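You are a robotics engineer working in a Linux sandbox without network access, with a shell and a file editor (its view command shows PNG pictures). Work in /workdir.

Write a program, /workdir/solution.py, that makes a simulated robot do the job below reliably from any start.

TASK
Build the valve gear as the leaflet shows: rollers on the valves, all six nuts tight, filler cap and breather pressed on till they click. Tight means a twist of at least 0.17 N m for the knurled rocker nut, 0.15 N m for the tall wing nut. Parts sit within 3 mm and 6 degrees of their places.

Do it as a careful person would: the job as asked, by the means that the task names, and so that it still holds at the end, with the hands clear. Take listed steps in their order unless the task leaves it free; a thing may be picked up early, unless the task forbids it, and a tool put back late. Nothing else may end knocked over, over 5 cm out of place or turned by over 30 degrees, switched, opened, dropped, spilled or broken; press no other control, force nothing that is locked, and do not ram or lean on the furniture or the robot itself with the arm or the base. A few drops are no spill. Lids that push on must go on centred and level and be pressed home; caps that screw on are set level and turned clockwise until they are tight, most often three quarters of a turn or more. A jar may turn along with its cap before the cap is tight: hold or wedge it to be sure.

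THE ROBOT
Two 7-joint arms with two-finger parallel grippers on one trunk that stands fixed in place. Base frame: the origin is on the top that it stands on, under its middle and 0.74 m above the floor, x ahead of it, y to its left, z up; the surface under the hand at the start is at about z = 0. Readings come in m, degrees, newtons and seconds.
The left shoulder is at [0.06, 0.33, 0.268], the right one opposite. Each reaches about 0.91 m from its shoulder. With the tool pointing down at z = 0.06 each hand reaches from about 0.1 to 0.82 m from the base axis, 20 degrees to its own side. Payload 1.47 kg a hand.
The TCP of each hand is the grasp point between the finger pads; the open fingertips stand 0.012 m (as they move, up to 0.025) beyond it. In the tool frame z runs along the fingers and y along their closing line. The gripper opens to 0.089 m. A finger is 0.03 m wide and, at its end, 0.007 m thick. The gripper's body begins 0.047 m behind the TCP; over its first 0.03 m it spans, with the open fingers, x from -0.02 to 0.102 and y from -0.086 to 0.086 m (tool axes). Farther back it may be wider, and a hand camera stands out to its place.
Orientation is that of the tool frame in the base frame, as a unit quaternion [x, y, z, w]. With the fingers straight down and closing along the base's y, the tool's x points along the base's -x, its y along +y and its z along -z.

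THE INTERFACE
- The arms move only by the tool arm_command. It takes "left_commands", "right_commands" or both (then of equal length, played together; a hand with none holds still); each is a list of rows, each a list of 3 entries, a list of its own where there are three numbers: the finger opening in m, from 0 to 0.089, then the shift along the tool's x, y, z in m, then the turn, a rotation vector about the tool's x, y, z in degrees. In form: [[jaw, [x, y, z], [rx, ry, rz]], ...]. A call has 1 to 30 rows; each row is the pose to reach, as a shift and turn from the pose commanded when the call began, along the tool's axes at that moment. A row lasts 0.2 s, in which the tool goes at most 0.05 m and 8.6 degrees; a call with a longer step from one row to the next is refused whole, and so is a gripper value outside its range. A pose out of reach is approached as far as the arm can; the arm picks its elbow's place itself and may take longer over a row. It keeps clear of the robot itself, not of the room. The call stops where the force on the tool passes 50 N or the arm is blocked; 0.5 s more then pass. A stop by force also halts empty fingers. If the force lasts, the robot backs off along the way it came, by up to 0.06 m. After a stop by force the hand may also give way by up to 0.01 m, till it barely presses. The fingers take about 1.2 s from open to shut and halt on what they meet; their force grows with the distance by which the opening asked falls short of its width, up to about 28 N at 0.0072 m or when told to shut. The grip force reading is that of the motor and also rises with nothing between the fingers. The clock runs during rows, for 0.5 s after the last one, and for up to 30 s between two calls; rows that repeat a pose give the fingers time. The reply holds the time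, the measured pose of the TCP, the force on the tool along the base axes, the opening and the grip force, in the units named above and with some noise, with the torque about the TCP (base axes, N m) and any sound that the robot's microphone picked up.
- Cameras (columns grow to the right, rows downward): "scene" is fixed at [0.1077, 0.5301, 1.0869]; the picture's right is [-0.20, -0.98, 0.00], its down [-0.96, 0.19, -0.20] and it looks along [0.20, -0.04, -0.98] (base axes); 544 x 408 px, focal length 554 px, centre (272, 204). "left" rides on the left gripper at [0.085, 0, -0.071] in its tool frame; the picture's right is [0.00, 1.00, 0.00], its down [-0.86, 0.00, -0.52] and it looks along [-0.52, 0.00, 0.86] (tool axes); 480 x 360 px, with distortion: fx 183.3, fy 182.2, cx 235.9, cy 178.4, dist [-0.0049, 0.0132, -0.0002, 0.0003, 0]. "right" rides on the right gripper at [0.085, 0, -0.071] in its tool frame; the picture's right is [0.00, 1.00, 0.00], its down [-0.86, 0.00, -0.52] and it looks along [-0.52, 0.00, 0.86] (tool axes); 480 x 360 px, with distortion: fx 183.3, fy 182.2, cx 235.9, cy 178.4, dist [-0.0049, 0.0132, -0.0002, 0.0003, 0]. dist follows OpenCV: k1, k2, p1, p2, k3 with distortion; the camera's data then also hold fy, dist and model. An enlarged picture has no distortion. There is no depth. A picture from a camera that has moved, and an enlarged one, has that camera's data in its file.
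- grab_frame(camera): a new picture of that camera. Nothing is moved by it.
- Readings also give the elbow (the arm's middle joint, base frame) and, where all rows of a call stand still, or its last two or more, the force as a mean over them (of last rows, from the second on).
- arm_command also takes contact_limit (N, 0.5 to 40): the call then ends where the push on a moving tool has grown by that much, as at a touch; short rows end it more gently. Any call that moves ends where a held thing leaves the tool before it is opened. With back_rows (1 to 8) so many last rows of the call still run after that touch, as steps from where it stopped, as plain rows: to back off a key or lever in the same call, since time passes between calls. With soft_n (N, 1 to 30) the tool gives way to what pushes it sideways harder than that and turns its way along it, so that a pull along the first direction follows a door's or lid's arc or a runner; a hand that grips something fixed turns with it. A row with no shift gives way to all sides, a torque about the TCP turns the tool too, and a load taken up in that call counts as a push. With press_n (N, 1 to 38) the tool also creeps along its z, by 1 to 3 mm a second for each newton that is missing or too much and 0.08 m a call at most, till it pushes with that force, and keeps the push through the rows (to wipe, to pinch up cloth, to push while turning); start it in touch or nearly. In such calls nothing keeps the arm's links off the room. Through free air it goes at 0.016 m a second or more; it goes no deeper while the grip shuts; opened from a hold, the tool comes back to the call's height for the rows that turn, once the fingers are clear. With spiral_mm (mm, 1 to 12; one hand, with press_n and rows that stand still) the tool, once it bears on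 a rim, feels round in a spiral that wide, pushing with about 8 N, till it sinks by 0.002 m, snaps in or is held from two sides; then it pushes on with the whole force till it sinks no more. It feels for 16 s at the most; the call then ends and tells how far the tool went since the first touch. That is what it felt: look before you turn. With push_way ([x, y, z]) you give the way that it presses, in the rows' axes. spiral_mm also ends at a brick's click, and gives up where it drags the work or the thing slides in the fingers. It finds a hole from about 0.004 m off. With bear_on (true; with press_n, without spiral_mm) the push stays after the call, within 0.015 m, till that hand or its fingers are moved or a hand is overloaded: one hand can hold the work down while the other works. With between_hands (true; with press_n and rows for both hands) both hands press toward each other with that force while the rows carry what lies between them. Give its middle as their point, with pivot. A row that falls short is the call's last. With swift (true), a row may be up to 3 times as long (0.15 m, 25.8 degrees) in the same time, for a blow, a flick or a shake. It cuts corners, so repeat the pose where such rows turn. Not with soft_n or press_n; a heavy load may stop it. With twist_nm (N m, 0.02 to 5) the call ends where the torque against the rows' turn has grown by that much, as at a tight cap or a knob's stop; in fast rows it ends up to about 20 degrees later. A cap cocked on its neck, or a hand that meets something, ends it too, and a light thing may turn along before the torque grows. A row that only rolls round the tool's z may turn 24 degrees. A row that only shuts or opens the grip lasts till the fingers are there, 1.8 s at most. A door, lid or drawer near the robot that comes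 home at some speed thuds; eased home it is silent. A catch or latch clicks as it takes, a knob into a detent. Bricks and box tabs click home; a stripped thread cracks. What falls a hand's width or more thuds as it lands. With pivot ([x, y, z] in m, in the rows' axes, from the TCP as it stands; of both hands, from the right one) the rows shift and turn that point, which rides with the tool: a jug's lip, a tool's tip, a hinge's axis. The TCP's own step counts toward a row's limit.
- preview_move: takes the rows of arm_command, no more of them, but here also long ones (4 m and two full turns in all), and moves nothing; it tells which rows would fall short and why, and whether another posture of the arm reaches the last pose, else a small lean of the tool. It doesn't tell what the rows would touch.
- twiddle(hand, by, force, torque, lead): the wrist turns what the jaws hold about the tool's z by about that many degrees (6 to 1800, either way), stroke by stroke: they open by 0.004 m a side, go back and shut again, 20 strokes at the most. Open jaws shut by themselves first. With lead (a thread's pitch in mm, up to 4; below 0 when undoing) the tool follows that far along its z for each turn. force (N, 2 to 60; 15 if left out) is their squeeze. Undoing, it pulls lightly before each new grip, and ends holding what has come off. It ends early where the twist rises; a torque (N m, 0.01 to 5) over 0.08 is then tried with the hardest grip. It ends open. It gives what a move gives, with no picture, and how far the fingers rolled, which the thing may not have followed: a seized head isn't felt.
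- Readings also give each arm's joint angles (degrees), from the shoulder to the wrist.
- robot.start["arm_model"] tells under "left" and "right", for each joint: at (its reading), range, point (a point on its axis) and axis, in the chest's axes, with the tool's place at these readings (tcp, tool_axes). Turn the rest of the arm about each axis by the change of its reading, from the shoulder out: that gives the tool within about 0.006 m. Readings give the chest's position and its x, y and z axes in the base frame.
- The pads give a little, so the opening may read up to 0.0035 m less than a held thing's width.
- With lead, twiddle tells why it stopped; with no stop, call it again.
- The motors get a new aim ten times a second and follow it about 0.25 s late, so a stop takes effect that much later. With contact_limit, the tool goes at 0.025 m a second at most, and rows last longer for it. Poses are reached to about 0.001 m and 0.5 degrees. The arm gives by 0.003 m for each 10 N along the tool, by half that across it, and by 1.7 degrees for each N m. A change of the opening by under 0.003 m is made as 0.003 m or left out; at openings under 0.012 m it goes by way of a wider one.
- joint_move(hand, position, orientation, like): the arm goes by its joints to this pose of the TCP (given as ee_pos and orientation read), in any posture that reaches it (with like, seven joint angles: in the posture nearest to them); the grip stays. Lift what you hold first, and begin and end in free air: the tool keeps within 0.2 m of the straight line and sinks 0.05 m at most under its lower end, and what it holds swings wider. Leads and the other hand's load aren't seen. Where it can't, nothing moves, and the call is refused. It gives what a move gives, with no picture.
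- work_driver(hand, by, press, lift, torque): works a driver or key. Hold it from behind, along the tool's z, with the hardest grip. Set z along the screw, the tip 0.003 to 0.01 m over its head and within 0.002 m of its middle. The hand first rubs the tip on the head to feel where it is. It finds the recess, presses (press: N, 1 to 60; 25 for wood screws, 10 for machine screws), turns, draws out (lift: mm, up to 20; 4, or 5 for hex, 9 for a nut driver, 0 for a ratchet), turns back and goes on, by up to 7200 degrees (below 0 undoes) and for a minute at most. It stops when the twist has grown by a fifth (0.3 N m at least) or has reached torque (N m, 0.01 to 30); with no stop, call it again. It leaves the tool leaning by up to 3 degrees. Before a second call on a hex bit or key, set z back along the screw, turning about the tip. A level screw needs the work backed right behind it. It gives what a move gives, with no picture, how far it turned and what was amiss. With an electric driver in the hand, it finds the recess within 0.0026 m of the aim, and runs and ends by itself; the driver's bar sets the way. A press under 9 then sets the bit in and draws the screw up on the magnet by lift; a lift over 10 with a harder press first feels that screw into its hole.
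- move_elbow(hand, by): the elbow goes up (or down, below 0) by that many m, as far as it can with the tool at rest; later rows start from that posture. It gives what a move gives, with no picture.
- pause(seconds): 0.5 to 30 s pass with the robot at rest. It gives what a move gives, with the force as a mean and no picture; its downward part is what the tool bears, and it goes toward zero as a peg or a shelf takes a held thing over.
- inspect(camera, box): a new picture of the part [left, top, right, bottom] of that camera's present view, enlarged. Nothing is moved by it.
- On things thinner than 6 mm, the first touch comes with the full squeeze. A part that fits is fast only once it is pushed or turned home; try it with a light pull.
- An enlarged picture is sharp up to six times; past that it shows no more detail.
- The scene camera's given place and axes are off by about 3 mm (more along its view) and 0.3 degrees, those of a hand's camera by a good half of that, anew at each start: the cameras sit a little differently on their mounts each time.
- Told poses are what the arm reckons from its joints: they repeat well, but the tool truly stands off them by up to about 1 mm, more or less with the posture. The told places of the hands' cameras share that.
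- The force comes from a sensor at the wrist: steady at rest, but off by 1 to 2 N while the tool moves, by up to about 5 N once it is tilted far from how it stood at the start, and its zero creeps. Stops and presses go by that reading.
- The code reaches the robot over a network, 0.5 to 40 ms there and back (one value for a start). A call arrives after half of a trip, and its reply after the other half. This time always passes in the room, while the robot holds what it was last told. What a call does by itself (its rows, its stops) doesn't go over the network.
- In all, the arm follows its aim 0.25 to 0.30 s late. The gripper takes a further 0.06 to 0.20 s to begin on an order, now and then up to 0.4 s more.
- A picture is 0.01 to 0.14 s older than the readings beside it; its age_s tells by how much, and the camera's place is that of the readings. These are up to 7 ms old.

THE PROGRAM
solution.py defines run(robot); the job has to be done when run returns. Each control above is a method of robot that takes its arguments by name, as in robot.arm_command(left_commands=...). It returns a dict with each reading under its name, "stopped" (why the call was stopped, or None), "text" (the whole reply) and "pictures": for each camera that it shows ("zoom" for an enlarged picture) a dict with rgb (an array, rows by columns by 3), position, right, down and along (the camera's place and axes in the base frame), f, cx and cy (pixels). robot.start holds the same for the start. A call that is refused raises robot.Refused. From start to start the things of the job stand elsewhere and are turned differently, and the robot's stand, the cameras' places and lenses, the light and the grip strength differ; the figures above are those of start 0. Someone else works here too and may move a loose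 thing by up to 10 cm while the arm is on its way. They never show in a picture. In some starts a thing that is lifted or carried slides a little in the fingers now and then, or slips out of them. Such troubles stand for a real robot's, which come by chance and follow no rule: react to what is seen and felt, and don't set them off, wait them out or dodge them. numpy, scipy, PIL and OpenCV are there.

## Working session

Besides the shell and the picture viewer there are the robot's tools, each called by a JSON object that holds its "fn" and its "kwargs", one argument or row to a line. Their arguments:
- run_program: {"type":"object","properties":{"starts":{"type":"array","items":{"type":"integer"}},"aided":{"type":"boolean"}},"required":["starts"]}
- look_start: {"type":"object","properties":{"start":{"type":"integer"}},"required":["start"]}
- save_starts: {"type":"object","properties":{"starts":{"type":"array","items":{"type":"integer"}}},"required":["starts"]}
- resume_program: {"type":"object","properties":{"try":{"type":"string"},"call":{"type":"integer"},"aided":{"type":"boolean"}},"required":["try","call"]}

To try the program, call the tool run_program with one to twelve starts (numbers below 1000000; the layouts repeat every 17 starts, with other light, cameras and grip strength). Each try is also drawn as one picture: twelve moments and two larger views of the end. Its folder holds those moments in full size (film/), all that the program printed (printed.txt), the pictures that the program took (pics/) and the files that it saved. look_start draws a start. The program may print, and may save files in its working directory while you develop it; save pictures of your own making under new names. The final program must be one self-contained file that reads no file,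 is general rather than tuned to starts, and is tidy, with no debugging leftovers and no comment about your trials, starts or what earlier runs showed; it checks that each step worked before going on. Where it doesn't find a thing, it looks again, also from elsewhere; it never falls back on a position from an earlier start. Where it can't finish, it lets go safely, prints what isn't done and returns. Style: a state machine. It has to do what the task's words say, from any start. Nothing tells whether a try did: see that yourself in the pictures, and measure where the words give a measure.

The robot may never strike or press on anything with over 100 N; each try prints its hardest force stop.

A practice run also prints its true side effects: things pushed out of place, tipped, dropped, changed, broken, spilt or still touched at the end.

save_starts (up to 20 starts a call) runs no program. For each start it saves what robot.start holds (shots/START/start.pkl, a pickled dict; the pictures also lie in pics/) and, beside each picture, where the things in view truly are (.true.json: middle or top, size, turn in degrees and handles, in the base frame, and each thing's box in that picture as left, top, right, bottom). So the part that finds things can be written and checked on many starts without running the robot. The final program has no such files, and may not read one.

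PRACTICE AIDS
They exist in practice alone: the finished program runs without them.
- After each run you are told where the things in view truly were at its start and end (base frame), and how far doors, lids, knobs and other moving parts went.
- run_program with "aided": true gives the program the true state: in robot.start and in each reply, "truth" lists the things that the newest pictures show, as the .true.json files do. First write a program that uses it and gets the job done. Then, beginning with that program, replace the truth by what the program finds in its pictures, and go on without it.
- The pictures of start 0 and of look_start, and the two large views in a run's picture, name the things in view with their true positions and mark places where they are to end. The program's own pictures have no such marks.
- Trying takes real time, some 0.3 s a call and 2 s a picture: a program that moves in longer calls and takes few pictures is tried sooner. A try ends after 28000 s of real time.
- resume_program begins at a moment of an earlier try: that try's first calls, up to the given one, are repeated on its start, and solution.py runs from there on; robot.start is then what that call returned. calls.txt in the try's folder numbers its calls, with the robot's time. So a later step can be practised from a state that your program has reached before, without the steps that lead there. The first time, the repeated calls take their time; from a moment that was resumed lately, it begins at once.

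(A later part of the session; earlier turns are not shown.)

```bash
cd /workdir; sed -n 283,372p dev/src/70_job.py; g() { sed -n "$2,$3p" runs/039_start$1/log.txt | grep -v "^known\|  swing\|CHOOSE\|IDENTIFY [0-9]\|  head <\|RECOVER" | cut -c1-230; }; g 145 365 420
```

```text
            if not arm.feel(end, 14, 0.004) or arm.off(end) > left - MM or span(arm.force) > 8:
                break
        say('  dragged', ((arm.T - stance.T)[:3, 3] / MM).round(1), arm.force, arm.reply['stopped'])  #DBG
        part.T = pose((arm.T - stance.T)[:3, 3] * (1, 1, 0)) @ part.T
        arm.feel(shift(z=0.05) @ arm.aim, 12, 0.005)
        self.lose(part)
        return State.SEARCH

    def pick(self):
        arm, bench, part, grasp = self.arm, self.bench, self.part, self.stance
        bench.failed_tools.append(grasp.T)
        stays, (above, *then) = is_on_stud(part, self.goal), pick_path(part, self.goal, grasp.T)
        arm.travel(above, then, grasp.opening, grasp.bend)
        picture, others = arm.picture(corners(part.shape, part.T), 0.015), bench.solids(part)
        start = slide([picture], part.shape, part.T, box_of_shifts((2, 2, 0), 1), 0.8, others)
        fit = Fit.of([picture], part.shape, start, stiffness((1.5, 1.5, 0.3, 0.1, 0.1, 1.5)), others, prior=part.T)
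        say('  pre-grasp', picture.name, fit, ((fit.T[:3, 3] - part.T[:3, 3]) / MM).round(1))  #DBG
        part.measured = False
        if fit.edges < part.kind.plain - 0.1:
            bench.failed_tools.pop()
            raise Trouble(f"the {part.kind.name} is no longer where it was")
        tool, part.T = fit.T @ inverse(part.T) @ grasp.T, fit.T
        arm.go(shift(z=0.012) @ lifted(tool, 0.015))
        if not arm.feel(lifted(tool, 0.015), 5, 0.004):
            arm.feel(tool, 5, 0.003)
        if arm.off(tool) > 0.003:
            raise Trouble(f"the fingers were stopped {arm.off(tool):.3f} m short of the {part.kind.name}")
        arm.jaw(0.0)
        say('  gripped', arm.width, arm.force, ((arm.T[:3, 3] - tool[:3, 3]) / MM).round(1))  #DBG
        if not grasp.width - 0.005 < arm.width < grasp.width + (0.003 if self.to_seat else 0.007):
            part.setbacks += arm.width < 0.002
            raise Trouble(f"the fingers did not close on the {part.kind.name}")
        hold = inverse(arm.T) @ tool @ inverse(grasp.G)
        hold[1, 3] = inverse(grasp.G)[1, 3]
        arm.load, arm.hold, arm.held_width = part, hold, grasp.width
        self.origin, self.retries = part.T, 0
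        if stays:
            return State.FASTEN
        if arm.feel(shift(z=0.03) @ arm.aim, 12, 0.004):
            raise Trouble(f"the {part.kind.name} did not come up")
        bench.failed_tools.pop()
        arm.go(shift(z=0.025) @ arm.aim)
        self.measure_hold()
        return State.FIT if self.to_seat else State.LAY_DOWN

    def measure_hold(self, margin=0.015, has_missed=False):
        """Finds how the part sits in the fingers; gives the picture. That it has slid in them is believed more
        readily once it has missed its seat."""
        arm, part = self.arm, self.arm.load
        shape, others = part.shape, self.bench.solids(part)
        if arm.width < arm.held_width - 0.0055:
            raise Trouble(f"the {part.kind.name} has slipped")
        picture = arm.picture(corners(shape, part.T), margin)
        fit = Fit.of([picture], shape, part.T, stiffness((0.6, 0.2, 0.3, 0.2, 0.2, 0.5), arm.T), others)
        poses = [about_centre(shape, part.T, arm.T[:3, 1] * a) for a in (0, -6, 6, -14, 14, -25, 25, -40, 40)]
        poses = best_shifts([picture], shape, poses, box_of_shifts((12, 0, 12), 1.5, arm.T), 1.2, others, 2)
        pads = arm.T @ shift(z=fingertip(arm.width) - 0.003)
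        slid = best_of([Fit.of([picture], shape, T, stiffness((4, 0.4, 4, 1, 8, 2), arm.T), others) for T in poses]
                       + [Fit.of([picture], shape, pads @ turn(X, a) @ inverse(pads) @ part.T,
                                 stiffness((3, 1, 3, 3, 6, 3), arm.T), others,
                                 tolerances=(4, 4, 3, 3, 2, 2, 1.5, 1, 0.7, 0.5)) for a in part.kind.rolls])
        say('  true', true_of(picture, part))  #DBG
        say('  hold', picture.name, *(f'{f} {((inverse(arm.T) @ f.T - arm.hold)[:3, 3] / MM).round(1)} {spin_of(inverse(arm.T) @ f.T @ inverse(arm.hold)).round(1)}' for f in (fit, slid)))  #DBG
        is_slight = span(spin_of(slid.T @ inverse(fit.T))) < 12
        lead = 15 if has_missed and is_slight and slid.edges > fit.edges + 0.06 else 70
        if slid.merit > fit.merit + (0 if fit.edges < min(part.kind.plain, slid.edges - 0.18) else lead):
            self.to_seat &= part.stands or is_slight
            fit = slid
        if fit.edges < part.kind.plain - 0.2:
            raise Trouble(f"the {part.kind.name} does not show in the fingers")
        arm.hold, part.T = inverse(arm.T) @ fit.T, fit.T
        return picture

    def let_go(self, opening, rise=0.05):
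        """Opens the fingers and draws them up gently, giving way to what they then bear on."""
        arm, top = self.arm, self.arm.aim[2, 3] + rise
        arm.load = None
        arm.jaw(opening)
        for limit in (8, 12, 18, 25):
            arm.go(pose(arm.T[:3, 3] + np.clip(arm.force, -3, 3) * (1, 1, 0) * 0.1 * MM, arm.aim[:3, :3]))
            if not arm.feel(raised(arm.aim, top), limit, 0.005):
                return
            say('  caught', show(arm.T), arm.force)  #DBG
        raise Trouble("the fingers are caught")

    def lay_down(self):
        """Lays the part on a free spot, to take it better from there."""
        arm, part = self.arm, self.arm.load
        found = at_rest(arm, self.seat if part.kind is self.kind else None, self.in_way_of)
        if not found:
  lowered to 21.8 [ 0.8  0.9 -1. ] [0.03, 0.13, 0.01] stopped in row 6 (left hand): the force 
  spiral_mm to -0.4 None [2.8 0.  4.9]
1459 cpu125 FASTEN 5 cover
1465 cpu125 CHECK 5 cover
  check [609] <(239.7,542.5,54.7) yaw 0.4 tilt 0.2 m955 e0.65 t0.78> [-0.6 -0.1  0.6] 
1465 cpu125 MEASURE 4 wing nut
  examined wing nut [611, 613] <(204.4,265.1,21.3) yaw -0.0 tilt 0.1 m295 e0.67 t0.82> from (205.4,266.3,22.5) yaw 0.2 tilt 0.1
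  examined filler cap [615, 617] <(221.9,318.9,21.2) yaw 12.8 tilt 0.3 m448 e0.81 t0.99> from (222.3,318.4,21.9) yaw -5.2 tilt 1.2
1474 cpu126 PLAN 4 wing nut
  plan seat (204.3,265.2,112.1) yaw -0.0 tilt 0.1v G (-0.0,0.0,90.8) yaw -0.0 tilt 0.0v w 0.0077 open 0.02 0.0 2.6
1474 cpu130 PICK 4 wing nut
  pre-grasp 625 <(204.5,265.1,21.4) yaw -0.1 tilt 0.1 m144 e0.73 t0.93> [ 0.1 -0.1  0.1]
  gripped 0.0081 [1.3 0.  1.9] [-0.   0.2  0.6]
TROUBLE PICK the wing nut did not come up
  holding 0.0  (204.5,265.6,142.2) yaw 0.1 tilt 0.2v
  examined wing nut [641, 643] <(209.7,269.7,10.1) yaw 75.1 tilt 0.1 m4 e0.05 t0.77> from (204.5,265.1,21.4) yaw -0.1 tilt 0.1
   recognised [641, 643] 50 wing nut <(255.2,285.0,30.0) yaw -98.5 tilt 83.1v m194 e0.07 t1.00> g nut:194 ather:88
1516 cpu135 SEARCH 4 
   recognised [646] 42 breather <(207.9,250.5,24.3) yaw 0.3 tilt 18.8 m46 e0.12 t0.93> ather:46 r cap:32
   recognised [647] 20 breather <(280.7,260.8,22.4) yaw 4.0 tilt 0.0 m57 e0.16 t0.93> ather:57 r cap:40
1561 cpu140 SEARCH 4 
   recognised [686] 46 wing nut <(196.2,229.2,8.5) yaw 80.6 tilt 89.6v m176 e0.67 t0.85> g nut:176 ather:18 r cap:13
1583 cpu143 MEASURE 4 wing nut
  examined wing nut [689, 691] <(204.0,375.6,21.9) yaw 0.3 tilt 0.1 m335 e0.72 t0.83> from (205.0,376.3,22.3) yaw 0.2 tilt 0.1
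1589 cpu144 PLAN 4 wing nut
  plan seat (203.9,375.7,112.7) yaw 0.3 tilt 0.1v G (0.0,0.0,90.8) yaw -0.0 tilt 0.0v w 0.0077 open 0.02 0.0 3.7
1589 cpu147 PICK 4 wing nut
  pre-grasp 700 <(204.5,375.2,22.0) yaw -0.3 tilt 0.1 m124 e0.68 t0.84> [ 0.5 -0.3  0. ]
  gripped 0.0081 [1.4 1.1 1.7] [-0.7  0.5 -0.2]
  true 
  hold 707 <(205.1,375.3,76.6) yaw -0.3 tilt 0.2 m142 e0.69 t0.83> [-0.  -0.2  0.2] [ 0.1 -0.2 -0. ] <(204.8,375.3,76.4) yaw -0.2 tilt 0.4 m142 e0.69 t0.83> [-0.3 -0.3  0.5] [ 0.2 -0.5 -0.1]
1617 cpu148 FIT 4 wing nut
  true 
  hold 717 <(240.4,445.8,80.4) yaw -29.5 tilt 0.3 m122 e0.63 t0.78> [ 0.1 -0.1  0.1] [ 0.1 -0.1 -0.2] <(240.3,445.9,80.4) yaw -29.4 tilt 0.4 m123 e0.64 t0.78> [-0.  -0.1  0. ] [ 0.1 -0.3 -0.3]
  lowered to 6.1 [1.3 1.3 0.9] [-0.05, 0.19, 0.01] stopped in row 10 (left hand): the force
1639 cpu150 FASTEN 4 wing nut
```

View /workdir/runs/039_start145/film.png

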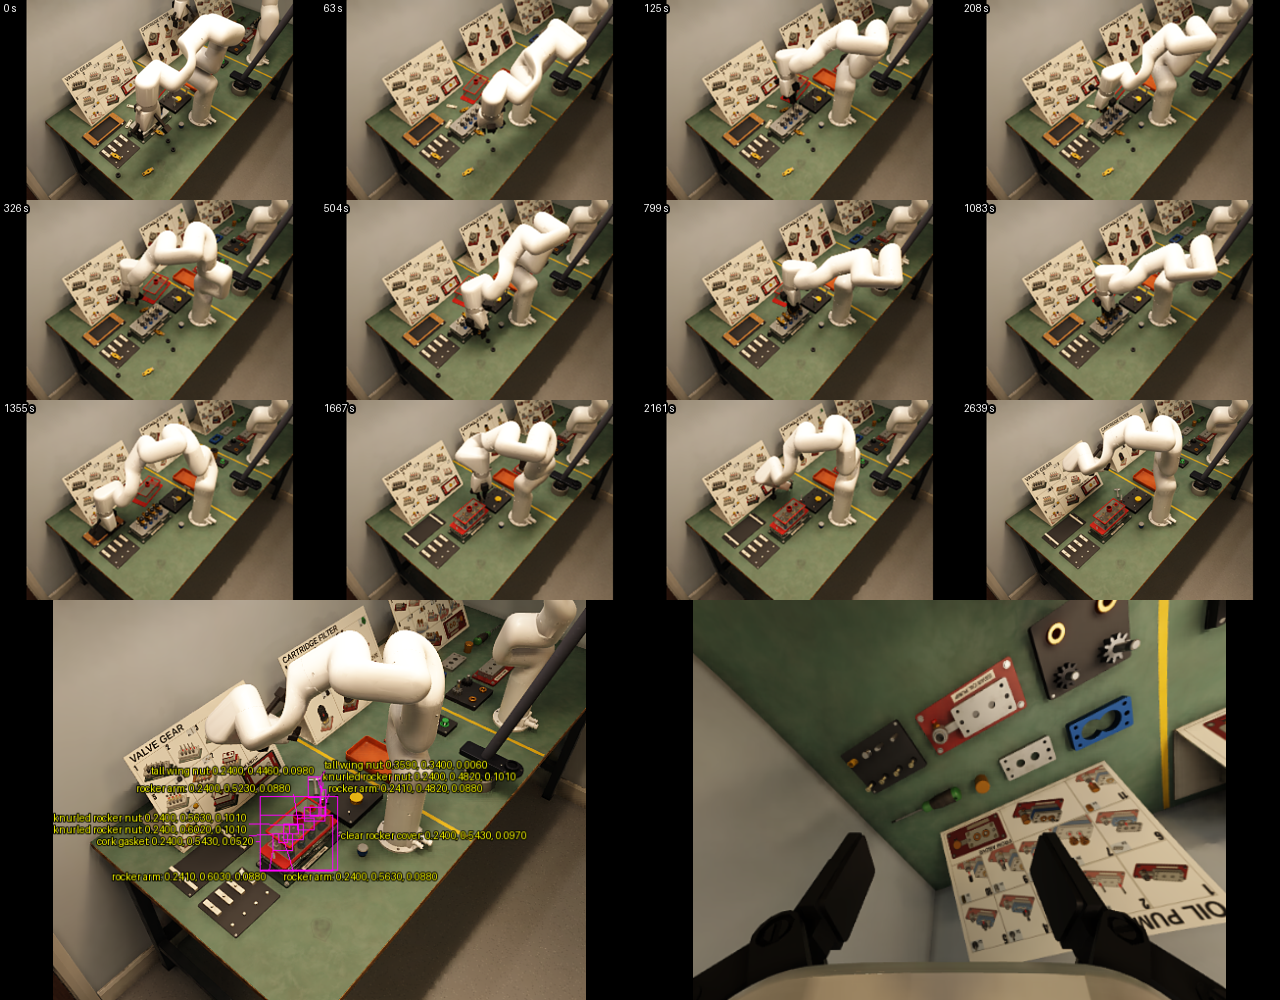

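```bash
cd /workdir; g() { sed -n "$2,$3p" runs/039_start$1/log.txt | grep -v "^known\|  swing\|CHOOSE\|IDENTIFY [0-9]\|  head <\|RECOVER\|  stroke\|   nip" | cut -c1-230; }; g 145 420 900 | grep -v "recognised" | head -120; wc -l runs/039_start145/log.txt
```

```text
1639 cpu150 FASTEN 4 wing nut
1776 cpu150 CHECK 4 wing nut
  check [804] <(240.3,446.8,58.5) yaw -52.7 tilt 0.1 m126 e0.71 t0.78> [-0.4  0.3 -0.1] 
1776 cpu150 MEASURE 3 wing nut
  examined wing nut [811, 813] <(197.5,228.6,7.5) yaw 81.5 tilt 87.2v m492 e0.63 t0.92> from (196.2,229.2,8.5) yaw 80.6 tilt 89.6v
  third view 815 <(197.7,228.5,5.8) yaw 81.3 tilt 89.4v m699 e0.58 t0.93>
1795 cpu152 PLAN 3 wing nut
  preview (235.3,218.7,19.7) yaw 81.3 tilt 0.6v left hand would fall short: row 1 (row 1: joint 2, 7 at its end (1 is at the shoulder); short by 0.027 m and 26.0 degrees; another posture of the arm reaches the last pose)
  plan move (235.3,218.7,19.7) yaw 81.3 tilt 0.6v G (-4.0,12.9,38.5) yaw 0.0 tilt 90.0 w 0.077 open 0.081 2.4 12.8
1795 cpu153 PICK 3 wing nut
  pre-grasp 823 <(197.8,229.2,7.1) yaw 82.5 tilt 89.4v m247 e0.76 t0.95> [ 0.1  0.7 -0.1]
  gripped 0.0792 [1.3 1.2 1. ] [-0.7  0.2  0.3]
  true 
  hold 830 <(197.5,228.0,62.3) yaw 83.6 tilt 88.8v m163 e0.37 t0.94> [-1.8  0.1 -0.2] [ 0.4  0.1 -1.2] <(197.9,229.0,63.6) yaw 81.6 tilt 86.5v m170 e0.40 t0.94> [-0.8  0.4 -1.5] [ 2.7 -0.5  0.8]
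1817 cpu154 LAY_DOWN 3 wing nut
  preview (391.6,285.9,21.3) yaw -90.9 tilt 0.5v left hand would fall short: row 1 (row 1: joint 7 at its end (1 is at the shoulder); short by 0.013 m and 12.0 degrees; another posture of the arm reaches the last pose)
  preview (391.3,375.9,21.3) yaw -90.9 tilt 0.5v left hand would fall short: row 1 (row 1: joint 7 at its end (1 is at the shoulder); short by 0.031 m and 24.0 degrees; another posture of the arm reaches the last pose)
  laid (390.9,275.0,6.5) yaw 179.9 tilt 90.0 [1.1 1.2 1. ]
1860 cpu179 MEASURE 3 wing nut
  examined wing nut [898, 900] <(390.6,274.5,8.7) yaw 178.7 tilt 86.8v m482 e0.67 t0.89> from (390.9,275.0,7.0) yaw 179.9 tilt 90.0
  third view 902 <(390.4,274.5,7.1) yaw 178.5 tilt 89.2v m667 e0.61 t0.88>
1880 cpu181 PLAN 3 wing nut
  plan move (391.7,324.6,29.8) yaw 88.5 tilt 34.5v G (0.0,23.2,49.8) yaw -90.0 tilt 56.2v w 0.009800000000000001 open 0.022 3.1 7.0
1880 cpu182 PICK 3 wing nut
  pre-grasp 905 <(390.3,276.0,6.7) yaw 178.4 tilt 89.1v m197 e0.63 t0.84> [-0.2  1.5 -0.5]
  gripped 0.0108 [ 1.5  0.7 -0.1] [-0.1  0.   0.3]
  true 
  hold 912 <(389.5,276.2,60.5) yaw 178.0 tilt 89.1v m72 e0.31 t0.86> [ 0.1 -0.3  0.8] [ 0.  -0.   0.5] <(390.6,273.8,62.3) yaw 179.1 tilt 86.9v m81 e0.34 t0.86> [-2.8  0.9  0.7] [-0.7 -2.2 -0.4]
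1894 cpu182 LAY_DOWN 3 wing nut
  laid (401.3,282.0,2.0) yaw -0.0 tilt 0.2 [1.3 0.6 0. ]
1914 cpu186 MEASURE 3 wing nut
  examined wing nut [923, 925] <(397.5,277.7,-4.6) yaw 106.4 tilt 0.5 m-94 e0.17 t0.24> from (401.3,282.1,0.0) yaw -0.0 tilt 0.0
  third view 927 <(384.5,300.6,7.0) yaw 6.3 tilt 89.2v m565 e0.68 t0.84>
1923 cpu189 PLAN 3 wing nut
  plan move (388.9,260.6,25.9) yaw -83.7 tilt 0.8v G (-0.0,19.1,40.0) yaw -106.0 tilt 90.0v w 0.009800000000000001 open 0.022 1.1 19.3
1923 cpu189 PICK 3 wing nut
  pre-grasp 930 <(383.9,301.0,7.4) yaw 5.9 tilt 89.2v m258 e0.70 t0.90> [-0.6  0.4  0.1]
  gripped 0.0116 [1.9 1.1 0.2] [-0.1 -0.2 -0.5]
  true 
  hold 937 <(383.9,299.6,63.0) yaw 5.8 tilt 88.9v m228 e0.61 t0.94> [ 1.1 -0.2 -0.2] [ 0.1 -0.3  0.1] <(382.2,310.8,58.0) yaw 5.6 tilt 80.6v m221 e0.54 t0.95> [-10.2   0.3   4.9] [-0.1 -8.6  0.2]
1936 cpu190 LAY_DOWN 3 wing nut
  preview (390.8,373.5,27.5) yaw 120.1 tilt 0.5v left hand would fall short: row 1 (row 1: joint 7 at its end (1 is at the shoulder); short by 0.012 m and 15.0 degrees; another posture of the arm reaches the last pose)
  preview (385.3,382.9,29.8) yaw 120.0 tilt 33.8v left hand would fall short: row 1 (row 1: joint 7 at its end (1 is at the shoulder); short by 0.028 m and 33.0 degrees; another posture of the arm reaches the last pose)
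  preview (384.7,382.4,29.8) yaw 120.0 tilt 33.8v left hand would fall short: row 1 (row 1: joint 7 at its end (1 is at the shoulder); short by 0.028 m and 33.0 degrees; another posture of the arm reaches the last pose)
  laid (391.1,411.4,7.2) yaw -0.1 tilt 89.8v [ 1.8  1.1 -0.1]
1967 cpu209 MEASURE 3 wing nut
  examined wing nut [995, 997] <(391.6,411.5,9.3) yaw -0.3 tilt 83.9v m510 e0.69 t0.89> from (391.1,411.4,7.0) yaw -0.1 tilt 90.0
  third view 999 <(391.3,411.8,6.7) yaw 0.0 tilt 89.3v m718 e0.63 t0.91>
1977 cpu211 PLAN 3 wing nut
  plan move (391.4,361.7,29.8) yaw -90.0 tilt 34.4v G (0.0,23.1,49.8) yaw -90.0 tilt 56.3v w 0.009800000000000001 open 0.022 3.1 6.9
1977 cpu212 PICK 3 wing nut
  pre-grasp 1002 <(391.6,411.1,6.8) yaw -0.1 tilt 89.3v m149 e0.47 t0.85> [ 0.3 -0.7 -0.5]
  gripped 0.0108 [1.5 1.6 1.4] [0.7 0.2 0.3]
  true 
  hold 1009 <(392.2,410.7,60.7) yaw -0.6 tilt 89.1v m74 e0.31 t0.87> [ 0.3 -0.3  0.8] [-0.  -0.2  0.5] <(392.6,415.2,62.0) yaw -1.4 tilt 86.6v m91 e0.35 t0.89> [-4.2 -0.7  2.2] [ 0.7 -2.7  1. ]
1990 cpu212 LAY_DOWN 3 wing nut
  laid (390.7,373.2,1.7) yaw -0.2 tilt 0.2 [ 1.   1.  -0.2]
2006 cpu215 MEASURE 3 wing nut
  examined wing nut [1018, 1020] <(393.5,368.4,-12.0) yaw 90.0 tilt 0.0 m-179 e0.03 t0.00> from (390.7,373.0,0.0) yaw -0.2 tilt 0.0
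  third view 1024 <(346.1,350.9,-4.2) yaw 118.1 tilt 22.8 m-23 e0.24 t0.45>
2016 cpu218 PLAN 3 wing nut
  plan seat (371.8,326.9,86.4) yaw -61.9 tilt 22.8v G (0.0,0.0,90.8) yaw -180.0 tilt 0.0v w 0.0077 open 0.02 0.5 1.0
2016 cpu221 PICK 3 wing nut
  pre-grasp 1027 <(347.0,352.7,2.7) yaw 118.2 tilt 22.8 m-38 e0.14 t0.36> [ 0.8  1.8 -0. ]
TROUBLE PICK the wing nut is no longer where it was
2026 cpu221 MEASURE 3 wing nut
  examined wing nut [1030, 1032] <(351.1,345.6,-8.7) yaw 118.3 tilt 0.0 m-17 e0.19 t0.53> from (346.1,350.9,2.7) yaw 118.1 tilt 22.8
  third view 1034 <(346.1,360.6,7.3) yaw 12.6 tilt 89.1v m626 e0.61 t0.91>
2035 cpu225 PLAN 3 wing nut
  plan move (358.8,303.8,29.8) yaw 102.6 tilt 34.6v G (-0.0,23.4,57.8) yaw 90.0 tilt 56.3v w 0.009800000000000001 open 0.022 3.7 7.8
2035 cpu226 PICK 3 wing nut
  pre-grasp 1039 <(346.0,361.6,6.9) yaw 12.6 tilt 89.1v m246 e0.74 t0.94> [-0.1  1.  -0.4]
  gripped 0.0104 [1.9 1.2 0.9] [ 0.5 -0.1  0.3]
  true 
  hold 1047 <(345.1,361.9,61.0) yaw 13.3 tilt 89.0v m191 e0.73 t0.98> [-0.2 -0.4  0.2] [ 0.1  0.1 -0.8] <(345.1,361.9,61.4) yaw 13.4 tilt 88.5v m191 e0.73 t0.98> [ 0.  -0.4 -0.2] [ 0.2  0.6 -0.9]
2055 cpu227 LAY_DOWN 3 wing nut
  laid (391.7,322.8,0.6) yaw 0.1 tilt 0.3 [ 1.4  0.6 -0.6]
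2070 cpu230 MEASURE 3 wing nut
  examined wing nut [1056, 1058] <(386.9,324.5,0.0) yaw 91.4 tilt 0.0 m-230 e0.03 t0.00> from (391.5,322.9,0.0) yaw 0.1 tilt 0.0
2076 cpu232 SEARCH 3 wing nut
2080 cpu233 MEASURE 3 wing nut
  examined wing nut [1063, 1065] <(460.1,306.3,6.4) yaw -13.6 tilt 88.9v m525 e0.70 t0.91> from (459.8,307.0,8.4) yaw -12.6 tilt 84.2v
  third view 1067 <(460.1,306.3,6.4) yaw -13.7 tilt 88.7v m750 e0.66 t0.92>
2088 cpu235 PLAN 3 wing nut
  plan move (450.5,267.0,26.0) yaw 76.3 tilt 1.3v G (0.0,19.4,40.0) yaw -24.9 tilt 90.0 w 0.009800000000000001 open 0.022 1.1 9.3
2088 cpu236 PICK 3 wing nut
  pre-grasp 1070 <(460.8,307.6,7.0) yaw -13.7 tilt 88.6v m221 e0.69 t0.90> [ 0.7  1.4 -0.4]
  gripped 0.012 [1.6 0.9 0.2] [ 0.6 -0.2  0.3]
  true 
  hold 1077 <(461.0,306.7,62.8) yaw -14.6 tilt 88.3v m99 e0.33 t0.94> [-0.9  0.5 -0.3] [0.  0.1 1. ] <(461.1,307.0,64.0) yaw -14.7 tilt 86.7v m104 e0.35 t0.96> [-0.6  0.5 -1.5] [-1.9  1.7  1. ]
2101 cpu236 LAY_DOWN 3 wing nut
  preview (411.6,283.5,27.5) yaw -119.3 tilt 0.3v left hand would fall short: row 1 (row 1: joint 7 at its end (1 is at the shoulder); short by 0.008 m and 19.0 degrees; another posture of the arm reaches the last pose)
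  preview (387.3,356.6,29.8) yaw -120.0 tilt 33.7v left hand would fall short: row 1 (row 1: joint 7 at its end (1 is at the shoulder); short by 0.02 m and 24.0 degrees; another posture of the arm reaches the last pose)
  preview (391.3,363.4,27.5) yaw -119.3 tilt 0.3v left hand would fall short: row 1 (row 1: joint 7 at its end (1 is at the shoulder); short by 0.005 m and 6.0 degrees; another posture of the arm reaches the last pose)
  laid (390.9,401.6,6.7) yaw 0.3 tilt 89.9v [1.7 0.9 0.7]
2133 cpu257 MEASURE 3 wing nut
  examined wing nut [1134, 1136] <(390.4,401.0,8.4) yaw 0.8 tilt 86.3v m520 e0.71 t0.90> from (390.9,401.6,7.0) yaw 0.3 tilt 90.0
  third view 1138 <(390.3,400.9,7.8) yaw 0.9 tilt 86.4v m723 e0.65 t0.90>
2142 cpu259 PLAN 3 wing nut
  plan move (391.1,347.6,28.5) yaw 90.9 tilt 48.6v G (0.0,22.9,52.0) yaw 90.0 tilt 45.0v w 0.009800000000000001 open 0.022 3.8 7.4
2142 cpu260 PICK 3 wing nut
  pre-grasp 1141 <(390.5,401.1,9.2) yaw 0.9 tilt 86.4v m227 e0.69 t0.90> [0.2 0.3 0.3]
  gripped 0.0112 [1.6 1.4 1.3] [-0.2  0.1 -0.1]
  true 
  hold 1148 <(390.7,401.7,63.8) yaw 0.9 tilt 86.6v m180 e0.62 t0.95> [0.  0.2 0.3] [-0.  -0.1  0.1] <(390.7,402.0,61.9) yaw 0.9 tilt 89.3v m184 e0.65 t0.96> [-1.2  0.3  1.7] [-0.6 -2.8 -0.6]
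2155 cpu260 LAY_DOWN 3 wing nut
  laid (391.3,362.8,0.9) yaw 0.1 tilt 0.1 [ 1.1  0.5 -0.4]
2170 cpu263 MEASURE 3 wing nut
  examined wing nut [1158, 1160] <(386.4,358.2,11.6) yaw 121.1 tilt 0.1 m-101 e0.18 t0.24> from (391.3,362.8,0.0) yaw 0.1 tilt 0.0
2176 cpu267 SEARCH 3 wing nut
2216 cpu272 MEASURE 3 wing nut
  examined wing nut [1186, 1188] <(369.1,346.9,7.0) yaw 33.6 tilt 89.3v m505 e0.66 t0.92> from (370.4,347.3,10.8) yaw 33.8 tilt 88.2v
  third view 1190 <(369.1,346.7,6.1) yaw 33.6 tilt 89.5v m731 e0.65 t0.92>
2225 cpu274 PLAN 3 wing nut
  plan move (398.9,297.2,29.8) yaw 108.6 tilt 34.2v G (0.0,23.1,57.8) yaw 90.0 tilt 56.2v w 0.009800000000000001 open 0.031 4.9 8.7
2225 cpu275 PICK 3 wing nut
  pre-grasp 1195 <(368.7,347.9,6.7) yaw 33.7 tilt 89.5v m255 e0.69 t0.95> [-0.4  1.2 -0.5]
  gripped 0.0108 [1.  0.  1.8] [ 0.4 -0.6  0.1]
TROUBLE PICK the wing nut did not come up
  holding 0.0  (399.4,297.6,57.6) yaw 109.1 tilt 33.9v
735 runs/039_start145/log.txt
```

```bash
cd /workdir; cat dev/src/60_plan.py
```

```text
# ---------------------------------------------------------------- choosing how to take a part and put it down

STEEPEST = 58  # how far the tool may lean
MARGINS = ((6, 3, 0.0), (4, 1, 0.4), (2, 0, 1.0))  # the gaps (mm) inside and outside the open fingers, and their cost
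OFFSETS = np.array([0, -4, 4, -8, 8, -12, 12, -18, 18, -27, 27, -34, 34]) * MM  # along a grip, from its middle
PITCHES = np.array([tool_down(0, pitch) for pitch in np.arange(0, 360, 11.25)])


@dataclass
class Stance:
    """A pose of the tool at a part, the opening with which the fingers come or go, and how awkward it all is.
    For taking a part: also the tool's pose in the part's frame, the width there, and whether it suits the seat."""
    T: np.ndarray
    opening: float
    cost: float
    G: np.ndarray = None
    width: float = 0.0
    to_seat: bool = False
    doubt: float = 0.0  # the share of the cost that is the grasp's own
    bend: int = 0  # -1 if it is best taken with the wrist flipped
    pull: np.ndarray = None  # for dragging a part: the shift


def lean_of(tools):
    return np.degrees(np.arccos(np.clip(-tools[..., 2, 2], -1, 1)))


def lifted(tools, heights):
    """Tool poses raised at right angles to their closing lines, so that what is between the pads stays there."""
    up = unit(Z - tools[..., 2:3, 1] * tools[..., :3, 1])
    tools = tools.copy()
    tools[..., :3, 3] += up * np.expand_dims(heights / up[..., 2], -1)
    return tools


def corners(shape, T):
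    low, high = shape.cloud.min(0), shape.cloud.max(0)
    return carry(T, list(itertools.product(*zip(low, high))))


def likenesses(kind, T):
    """All poses in which a part stands as it does at T."""
    return [centred(kind.shape, T @ twin @ turned, carry(T, kind.shape.centre))
            for twin in (UPRIGHT, *kind.twins) for turned in (ALL_ROUND if kind.spins else [UPRIGHT])]


def tidied(kind, T):
    """The same pose with the part's z as high as its twins allow and, if it is round, its y level."""
    T = max((centred(kind.shape, T @ twin, carry(T, kind.shape.centre)) for twin in (UPRIGHT, *kind.twins)),
            key=lambda twin: round(twin[2, 2], 3))
    return T @ turn(Z, np.degrees(np.arctan2(-T[2, 1], -T[2, 0]))) if kind.is_round and abs(T[2, 2]) < 0.999 else T


def nearest_likeness(kind, target, T):
    """The pose, of those in which a part stands as at target, to which it turns least from T."""
    twins = [centred(kind.shape, target @ twin, carry(target, kind.shape.centre)) for twin in (UPRIGHT, *kind.twins)]
    if kind.spins:
        twins = [pose(twin[:3, 3], swung(T[:3, 2], twin[:3, 2])[:3, :3] @ T[:3, :3]) for twin in twins]
    return min(twins, key=lambda twin: span(spin_of(twin @ inverse(T))))


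def sits(kind, T, seat):
    """Whether a part at T is in its place."""
    seat, centre = nearest_likeness(kind, seat, T), kind.shape.centre
    return span(carry(T, centre), carry(seat, centre)) < 0.003 and span(spin_of(T @ inverse(seat))) < 6


def is_on_stud(part, seat):
    """Whether a part is a nut that is on the stud of its seat already."""
    return seat is not None and part.kind.torque > 0 and span(part.T[:2, 3], seat[:2, 3]) < 0.003 and tilt_of(part.T) < 12


def lies_on(upper, lower):
    """Whether lifting the lower part would lift the upper one."""
    cloud = carry(upper.T, upper.shape.cloud)
    return any(lower.shape.solids.at(shift(z=z) @ lower.T).distance(cloud).min() < -2 * MM for z in (0.006, 0.014, 0.03))


@lru_cache(maxsize=None)
def faces(shape, grip, way):
    """Points between the two faces that a grip pinches, and points at which the part is wider than that."""
    frame = pose(np.array(grip.middle) * MM) @ grip.ways[way]
    grid, across = carry(frame, box_of_shifts((50, 0, 50), 1)), frame[:3, 1] * MM
    within, beyond = ([shape.solids.distance(grid + side * (grip.width / 2 + more) * across) < 0 for side in (-1, 1)]
                      for more in (-0.15, 1.3))
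    return grid[within[0] & within[1]], np.vstack([grid[beyond[0] | beyond[1]][::3], 10 * Z + 10])


def bite(tools, points, width):
    """For each tool pose, how far inside the pads' outline the innermost of the points lies."""
    x, z = (tools[:, :3, k] @ points.T - (tools[:, :3, k] * tools[:, :3, 3]).sum(1)[:, None] for k in (0, 2))
    return np.minimum(0.015 - np.abs(x), fingertip(width) - z).max(1)


def grasps(part, grip, way, skew, relief):
    """Yields, for each margin, the tool poses at which the pads pinch a part one way, as deep as the things round it
    allow; the same in the frame of the part, which shutting turns by skew; their costs; and the opening."""
    frame, width = part.T @ pose(np.array(grip.middle) * MM) @ grip.ways[way], grip.width * MM
    tools = frame @ PITCHES @ shift(z=grip.depth * MM - fingertip(width))
    tools = tools[lean_of(tools) < STEEPEST]
    along = min(frame[:3, 0], frame[:3, 2], key=lambda axis: abs(axis[2]))
    pitch = np.degrees(np.arccos(np.minimum(1, np.abs(tools[:, :3, 2] @ frame[:3, :3]).max(1))))
    prior = (grip.cost + np.abs(OFFSETS)[:, None] / 0.015 + lean_of(tools) / 50 + pitch / 80 + abs(skew) / 12).ravel()
    pivots = frame[:3, 3] + np.outer(OFFSETS, along)
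    turns = np.repeat([pose(pivot) @ turn(Z, skew) @ pose(-pivot) for pivot in pivots], len(tools), 0)
    nominal = np.concatenate([pose(offset * along) @ tools for offset in OFFSETS])
    pinched, wider = (carry(part.T, points) for points in faces(part.shape, grip, way))
    i = np.nonzero(bite(nominal, pinched, width) > 2 * MM)[0]
    for clearance, leeway, cost in MARGINS:
        opening = min(round(grip.width + 2 * clearance + 0.6 * abs(skew)), 88)
        points = gripper_points(opening, round(grip.width))
        rise = np.maximum(0, relief.rise(turns[i] @ nominal[i], points, leeway) + 0.8 * MM)
        tools = lifted(nominal[i], rise)
        depth, turned = bite(tools, pinched, width), turns[i] @ tools
        inmost = ((corners(part.shape, part.T) - tools[:, None, :3, 3]) @ tools[:, :3, 2:3]).min((1, 2))
        fine = (depth > 2 * MM) & (bite(tools, wider, width) < -MM) & (inmost > -0.04)
        for height in (0.0, 0.006, 0.015):
            fine[fine] = relief.rise(lifted(turned[fine], height), points, leeway) < 0
        costs = prior[i] + cost + rise / 0.02 + 6 * np.maximum(0, 1 - depth / 0.007) ** 2
        if fine.any():
            yield turned[fine], inverse(part.T) @ tools[fine], costs[fine], opening * MM


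def settlings(part, G, width):
    """The ways to let a part go over the bench, squarely or askew, for each tool pose G in the part's frame:
    their costs, the directions in the part's frame that then point up, and the heights of its centre."""
    shape, back, angles = part.shape, -G[:, :3, 2], np.radians(np.arange(0, 85, 12))[:, None]
    own = shape.solids.hulls().reshape(-1, 3) - shape.centre
    hand = carry_all(G, gripper(round(width / MM) + 12, round(width / MM)).hulls().reshape(-1, 3)) - shape.centre
    found, urge = [], 5 * (1 + part.moves)
    for rest, twin in itertools.product(part.kind.rests, (UPRIGHT, *part.kind.twins)):
        up = np.tile((rest @ twin)[2, :3], (len(G), 1))
        up = unit(back * (1, 1, 0) + 1e-6 * X) if part.kind.is_round and abs(rest[2, 2]) < 0.5 else up
        aside = unit(back - (back * up).sum(1)[:, None] * up + 1e-6 * np.roll(up, 1, 1))
        ups = np.cos(angles) * up[:, None] + np.sin(angles) * aside[:, None]
        height, lean = -(ups @ own.T).min(2), np.degrees(np.arccos(np.clip((ups * back[:, None]).sum(2), -1, 1)))
        drop = np.maximum(0, 1.5 * MM - (ups @ hand.transpose(0, 2, 1)).min(2) - height)
        weight = height + 0.25 * height[:, :1] * np.cos(angles.T)  # how high its weight is, to be on the safe side
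        may_topple = np.cumsum(np.diff(weight, append=0) < 0, 1) * angles.T > 0
        cost = (urge * (tilt_of(rest) / 90 + 3 * may_topple) + (np.degrees(angles.T) / 24) ** 2 + drop / 0.003
                + np.abs(height - height[:, :1]) / 0.008 + lean / 100 + 100 * (lean > STEEPEST + 8))
        found.append((cost, ups, height + drop))
    return [np.concatenate(arrays, 1) for arrays in zip(*found)]


def suits_seat(kind, grip, G):
    """Which tool poses in a part's frame leave the tool upright enough to fit the part, or square where it may not lean."""
    lean = np.min([lean_of(twin @ G) for twin in (UPRIGHT, *kind.twins)], 0)
    is_square = (lean < 1) & (np.linalg.norm(G[:, :2, 3] / MM - grip.middle[:2], axis=1) < 1)
    return (grip.cost < 1) & (lean < kind.slant if kind.slant else is_square)


def easiest(arm, stances, path_of):
    """Yields the stances that the arm can take along a path of poses, the least awkward first."""
    waiting, ready = sorted(stances, key=lambda s: s.cost), []
    while waiting or ready:
        if ready and (not waiting or ready[0].cost < waiting[0].cost + 0.7):
            yield ready.pop(0)
            continue
        batch, waiting = waiting[:32], waiting[32:]
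        postures, strains = arm.chain.postures([path_of(s) for s in batch], arm.q, arm.bend)
        for s, cost, q in zip(batch, 0.7 * strains + effort(arm.q, postures, arm.bend), postures):
            s.cost, s.bend = s.cost + cost, -int(q[5] < 0)
        ready = sorted(ready + [s for s, strain in zip(batch, strains) if strain < HARD], key=lambda s: s.cost)


def first_reached(arm, stances):
    return next((s for s in itertools.islice(stances, 40) if arm.reaches(s.T, s.opening)), None)


def like_failed(bench, tools):
    """The cost of tool poses for being like those that have not worked."""
    return sum(2 * np.maximum(0, 1 - np.linalg.norm((tools - failed) * (1, 1, 1, 10), axis=(1, 2)) / 0.6)
               for failed in bench.failed_tools)


def options(arm, part, relief, to_seat):
    """For each way that the tool can point, the best stances for taking a part to its seat and to a free spot."""
    kind, best = part.kind, {}
    ways = [(grip, k) for grip in kind.grips for k, way in enumerate(grip.ways) if abs(part.T[2] @ way[:, 1]) < 0.5]
    skews = [0] if kind.is_round and abs(part.T[2, 2]) > 0.7 else [0, -15, 15, -30, 30]
    for (grip, way), skew in itertools.product(ways, skews):
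        for tools, G, costs, opening in grasps(part, grip, way, skew, relief):
            costs += 2 * np.maximum(0, 1 - arm.chain.off_foot(tools) / 0.02) ** 2
            costs += like_failed(arm.bench, tools)
            routes = {True: costs + 100 * ~(suits_seat(kind, grip, G) & (to_seat and not skew)),
                      False: costs + 3 + settlings(part, G, grip.width * MM)[0].min(1)}
            for (direct, total), i in itertools.product(routes.items(), range(len(tools))):
                key = (grip, direct, *np.round(tools[i, :3, :3], 2).ravel())
                if total[i] < (best[key].cost if key in best else 100):
                    best[key] = Stance(tools[i], opening, total[i], G[i], grip.width * MM, direct, costs[i])
    return best.values()


def at_part(arm, part, seat, *but):
    """The best stance for taking a part, as if some others were gone: straight to its seat, if one is given, or else
    to a free spot; or None."""
    relief = Relief(arm.bench.solids(part, *but))

    def serving(stances):
        ready = []
        for s in stances:
            while ready and ready[0].cost < s.cost + 0.7:
                yield ready.pop(0)
            there = at_seat(arm, part.kind, seat, s.G, s.width, relief) if s.to_seat else s
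            if there:
                s.cost, s.bend = s.cost + s.to_seat * min(0.7 * there.cost, 2.5), there.bend
                ready = sorted(ready + [s], key=lambda s: s.cost)
        yield from ready

    stances = options(arm, part, relief, seat is not None)
    return first_reached(arm, serving(easiest(arm, stances, lambda s: pick_path(part, seat, s.T))))


def pick_path(part, seat, tool):
    """The poses that taking a part leads the tool through; a nut that is on its stud is screwed on from there."""
    strokes = seat_path(part.kind, tool)[2:] if is_on_stud(part, seat) else []
    return [shift(z=0.03) @ lifted(tool, 0.015), tool, *strokes]


def seat_path(kind, tool):
    """The poses that fitting takes the tool through: over the work, down and, if it has to screw, round and up."""
    strokes = [tool @ turn(Z, a) for a in (60, 120, 180)] + [shift(z=0.03) @ tool @ HALF_TURN]
    return [shift(z=0.07) @ tool, tool] + (strokes if kind.torque else [])


def at_seat(arm, kind, seat, G, width, relief, slack=MM):
    """The best stance for fitting a part that is held at G (the tool's pose in the part's frame), or None."""
    tools, stances = shift(z=kind.fall) @ np.array(likenesses(kind, seat)) @ G, {}
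    for clearance, leeway, cost in ((2, 0, 0.9), (4, 0, 0.5), (2, 2, 0.4), (4, 2, 0.0)):
        opening = round(width / MM) + 2 * clearance
        rise = relief.rise(tools, gripper_points(opening, round(width / MM)), kind.leeway + leeway)
        costs = cost + np.maximum(0, rise) / MM
        for i in np.nonzero((rise < slack) & (lean_of(tools) < kind.slant + 4))[0]:
            if i not in stances or costs[i] < stances[i].cost:
                stances[i] = Stance(tools[i], opening * MM, costs[i])
    return next(easiest(arm, stances.values(), lambda s: seat_path(kind, s.T)), None)


def crowding(bench, part, spots):
    """How hard a part would be to take from each spot, for the things round it and the robot itself; and its room."""
    solids, spots = bench.solids(part), spots * (1, 1, 0)
    room = np.min([solids.distance(spots + height * Z) for height in (0.003, 0.06)], 0) - min(part.shape.reach, 0.05)
    to_foot, to_mast = (np.linalg.norm(spots - place, axis=1) for place in (bench.feet[0], 0))
    return ((np.maximum(0, 0.05 - room) / 0.04) ** 2 + np.maximum(0, 0.23 - to_foot) / 0.05
            + np.maximum(0, 0.22 - to_mast) / 0.05 + np.maximum(0, -spots[:, 1]) / 0.1), room


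def free_spots(bench, part, shun):
    """Places on the bare bench and their costs: best near the part and not crowded, but away from those to shun."""
    spots = carry(bench.station, box_of_shifts((200, 280, 0), 10)) * (1, 1, 0)
    costs, room = crowding(bench, part, spots)
    costs += np.linalg.norm(spots - part.centre, axis=1) / 0.4
    costs += sum(3 * np.maximum(0, 1 - np.linalg.norm(spots - place, axis=1) / 0.16) for place in shun)
    chosen, is_open = [], room > -0.01
    while len(chosen) < 24 and is_open.any():
        chosen.append(np.argmin(costs + 100 * ~is_open))
        is_open &= np.linalg.norm(spots - spots[chosen[-1]], axis=1) > 0.025
    return spots[chosen], costs[chosen]


def at_rest(arm, seat, shun):
    """The best stance for letting the part in the fingers go over a free spot, as near to upright as may be; or None.
    A long part that is bound for a seat has to lie where a leaning hand can take it."""
    part, G, width = arm.load, inverse(arm.hold), round(arm.held_width / MM)
    relief, (spots, spot_costs) = Relief(arm.bench.solids(part)), free_spots(arm.bench, part, shun)
    (costs,), (ups,), (heights,) = settlings(part, G[None], arm.held_width)
    points, stances = np.hstack([gripper_points(width + 12, width), columns(carry(arm.hold, part.shape.cloud[::3]))]), []
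    for k in np.argsort(costs)[:12]:
        turns = [centred(part.shape, turned @ swung(ups[k], Z), (heights[k] + MM) * Z) @ G for turned in ALL_ROUND[::2]]
        tools = np.concatenate([pose(spot) @ turns for spot in spots])
        total = costs[k] + np.repeat(spot_costs, len(turns)) + like_failed(arm.bench, tools)
        stances += [Stance(tools[i], (width + 12) * MM, total[i]) for i in np.nonzero(relief.rise(tools, points, 8) < 0)[0]]
    stances = easiest(arm, stances, lambda s: [shift(z=0.06) @ s.T, s.T])
    if seat is None or not part.kind.homes:
        return first_reached(arm, stances)
    tried = []
    for s in itertools.islice(stances, 400):
        if all(span((s.T - other.T) * (1, 1, 1, 10)) > 0.7 for other in tried) and arm.reaches(s.T, s.opening):
            onward = at_part(arm, replace(part, T=arm.bench.levelled(part.shape, s.T @ arm.hold)), seat, part)
            s.cost += onward.cost if onward else 100
            tried.append(s)
            if len(tried) > 24 or onward and onward.to_seat:
                break
    return min(tried, key=lambda s: s.cost, default=None)


def pulls_into_open(bench, part, relief):
    """The shifts along the bench, the best first, that take a part to a less crowded place and meet nothing."""
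    pulls = np.array([(bench.station @ turned)[:3, 0] * (length, length, 0) for turned in ALL_ROUND
                      for length in (0.03, 0.05, 0.08, 0.12, 0.16)])
    costs = crowding(bench, part, part.centre + np.vstack([pulls, np.zeros(3)]))[0]
    costs, found = costs[:-1] + np.linalg.norm(pulls, axis=1) / 0.15 - costs[-1], []
    for pull in pulls[np.argsort(costs)[:np.sum(costs < 0)]]:
        way = np.array([pose(share * pull) @ part.T for share in np.linspace(0, 1, 16)])
        rises = np.maximum(0, relief.rise(way, columns(part.shape.cloud), -2))
        if (rises.max() < rises[0] + 3 * MM and bench.covers(part.centre + [pull + 0.03 * unit(pull)])[0]
                and all(angle(pull, other) > 20 for other in found)):
            found.append(pull)
    return found


def touches(count=2500):
    """Tool poses, leaning all ways, in which the shut fingertips rest on the origin; and how poor a touch each is."""
    draw = np.random.default_rng(0)
    angles = draw.normal(0, (20, 20, 14), (count, 3)) * (draw.random((count, 3)) < 0.55)
    tools = np.array([tool_down(90 * i + yaw, pitch) @ turn(X, roll) for i, (yaw, pitch, roll) in enumerate(angles)])
    tips = carry_all(tools, np.array([(x, y, fingertip(0)) for x in (-0.013, 0.013) for y in (-0.005, 0.005)]))
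    is_low = tips[..., 2:] < tips[..., 2:].min(1, keepdims=True) + MM
    weights = is_low * draw.random((count, 4, 1)) ** 3
    tools[:, :3, 3] = -(tips * weights).sum(1) / weights.sum(1)
    off_middle = np.linalg.norm((tips * is_low).sum(1) / is_low.sum(1) + tools[:, :3, 3], axis=1)
    return tools, lean_of(tools) / 40 + 1 / is_low.sum((1, 2)) + off_middle / 0.012


def at_drag(arm, part):
    """The best stance for setting the shut fingertips on a part and drawing it towards the open; or None."""
    bench, cloud, points = arm.bench, carry(part.T, part.shape.cloud), gripper_points(0, 0)
    relief, own, stances = Relief(bench.solids(part)), Relief(part.shape.solids.at(part.T)), []
    tips, priors = touches()
    for (rank, pull), ahead in itertools.product(enumerate(pulls_into_open(bench, part, relief)[:4]), (0.35, 0.7, 0, -0.6)):
        over, way = part.centre + ahead * part.shape.reach * unit(pull) + 0.03 * Z, unit(pull)
        tools = pose(cloud[np.linalg.norm(cloud - over, axis=1).argmin()], bench.station[:3, :3]) @ tips
        tools[:, 2, 3] += np.maximum(0, own.rise(tools, points, 0))
        i = np.argsort(priors)
        i = i[relief.rise(tools[i], points, 1) < -MM][:150]
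        steps = np.arange(0.006, span(pull) + 0.003, 0.006)
        free, roomy = (np.array([relief.rise(pose(step * way) @ tools[i], points, leeway) < -MM for step in steps])
                       for leeway in (1, 5))
        lengths = 0.006 * free.cumprod(0).sum(0)
        costs = (priors[i] + 0.4 * rank + abs(ahead - 0.35) + 3 * (1 - lengths / span(pull)) - roomy.mean(0)
                 + 2 * np.maximum(0, 1 - arm.chain.off_foot(tools[i]) / 0.02) ** 2 + like_failed(bench, tools[i]))
        stances += [Stance(T, 0.0, cost, pull=length * way) for T, cost, length in zip(tools[i], costs, lengths)
                    if length > 0.02]
    return first_reached(arm, easiest(arm, stances, drag_path))


def drag_path(stance):
    return [shift(z=0.05) @ stance.T, stance.T, pose(stance.pull) @ stance.T]
```

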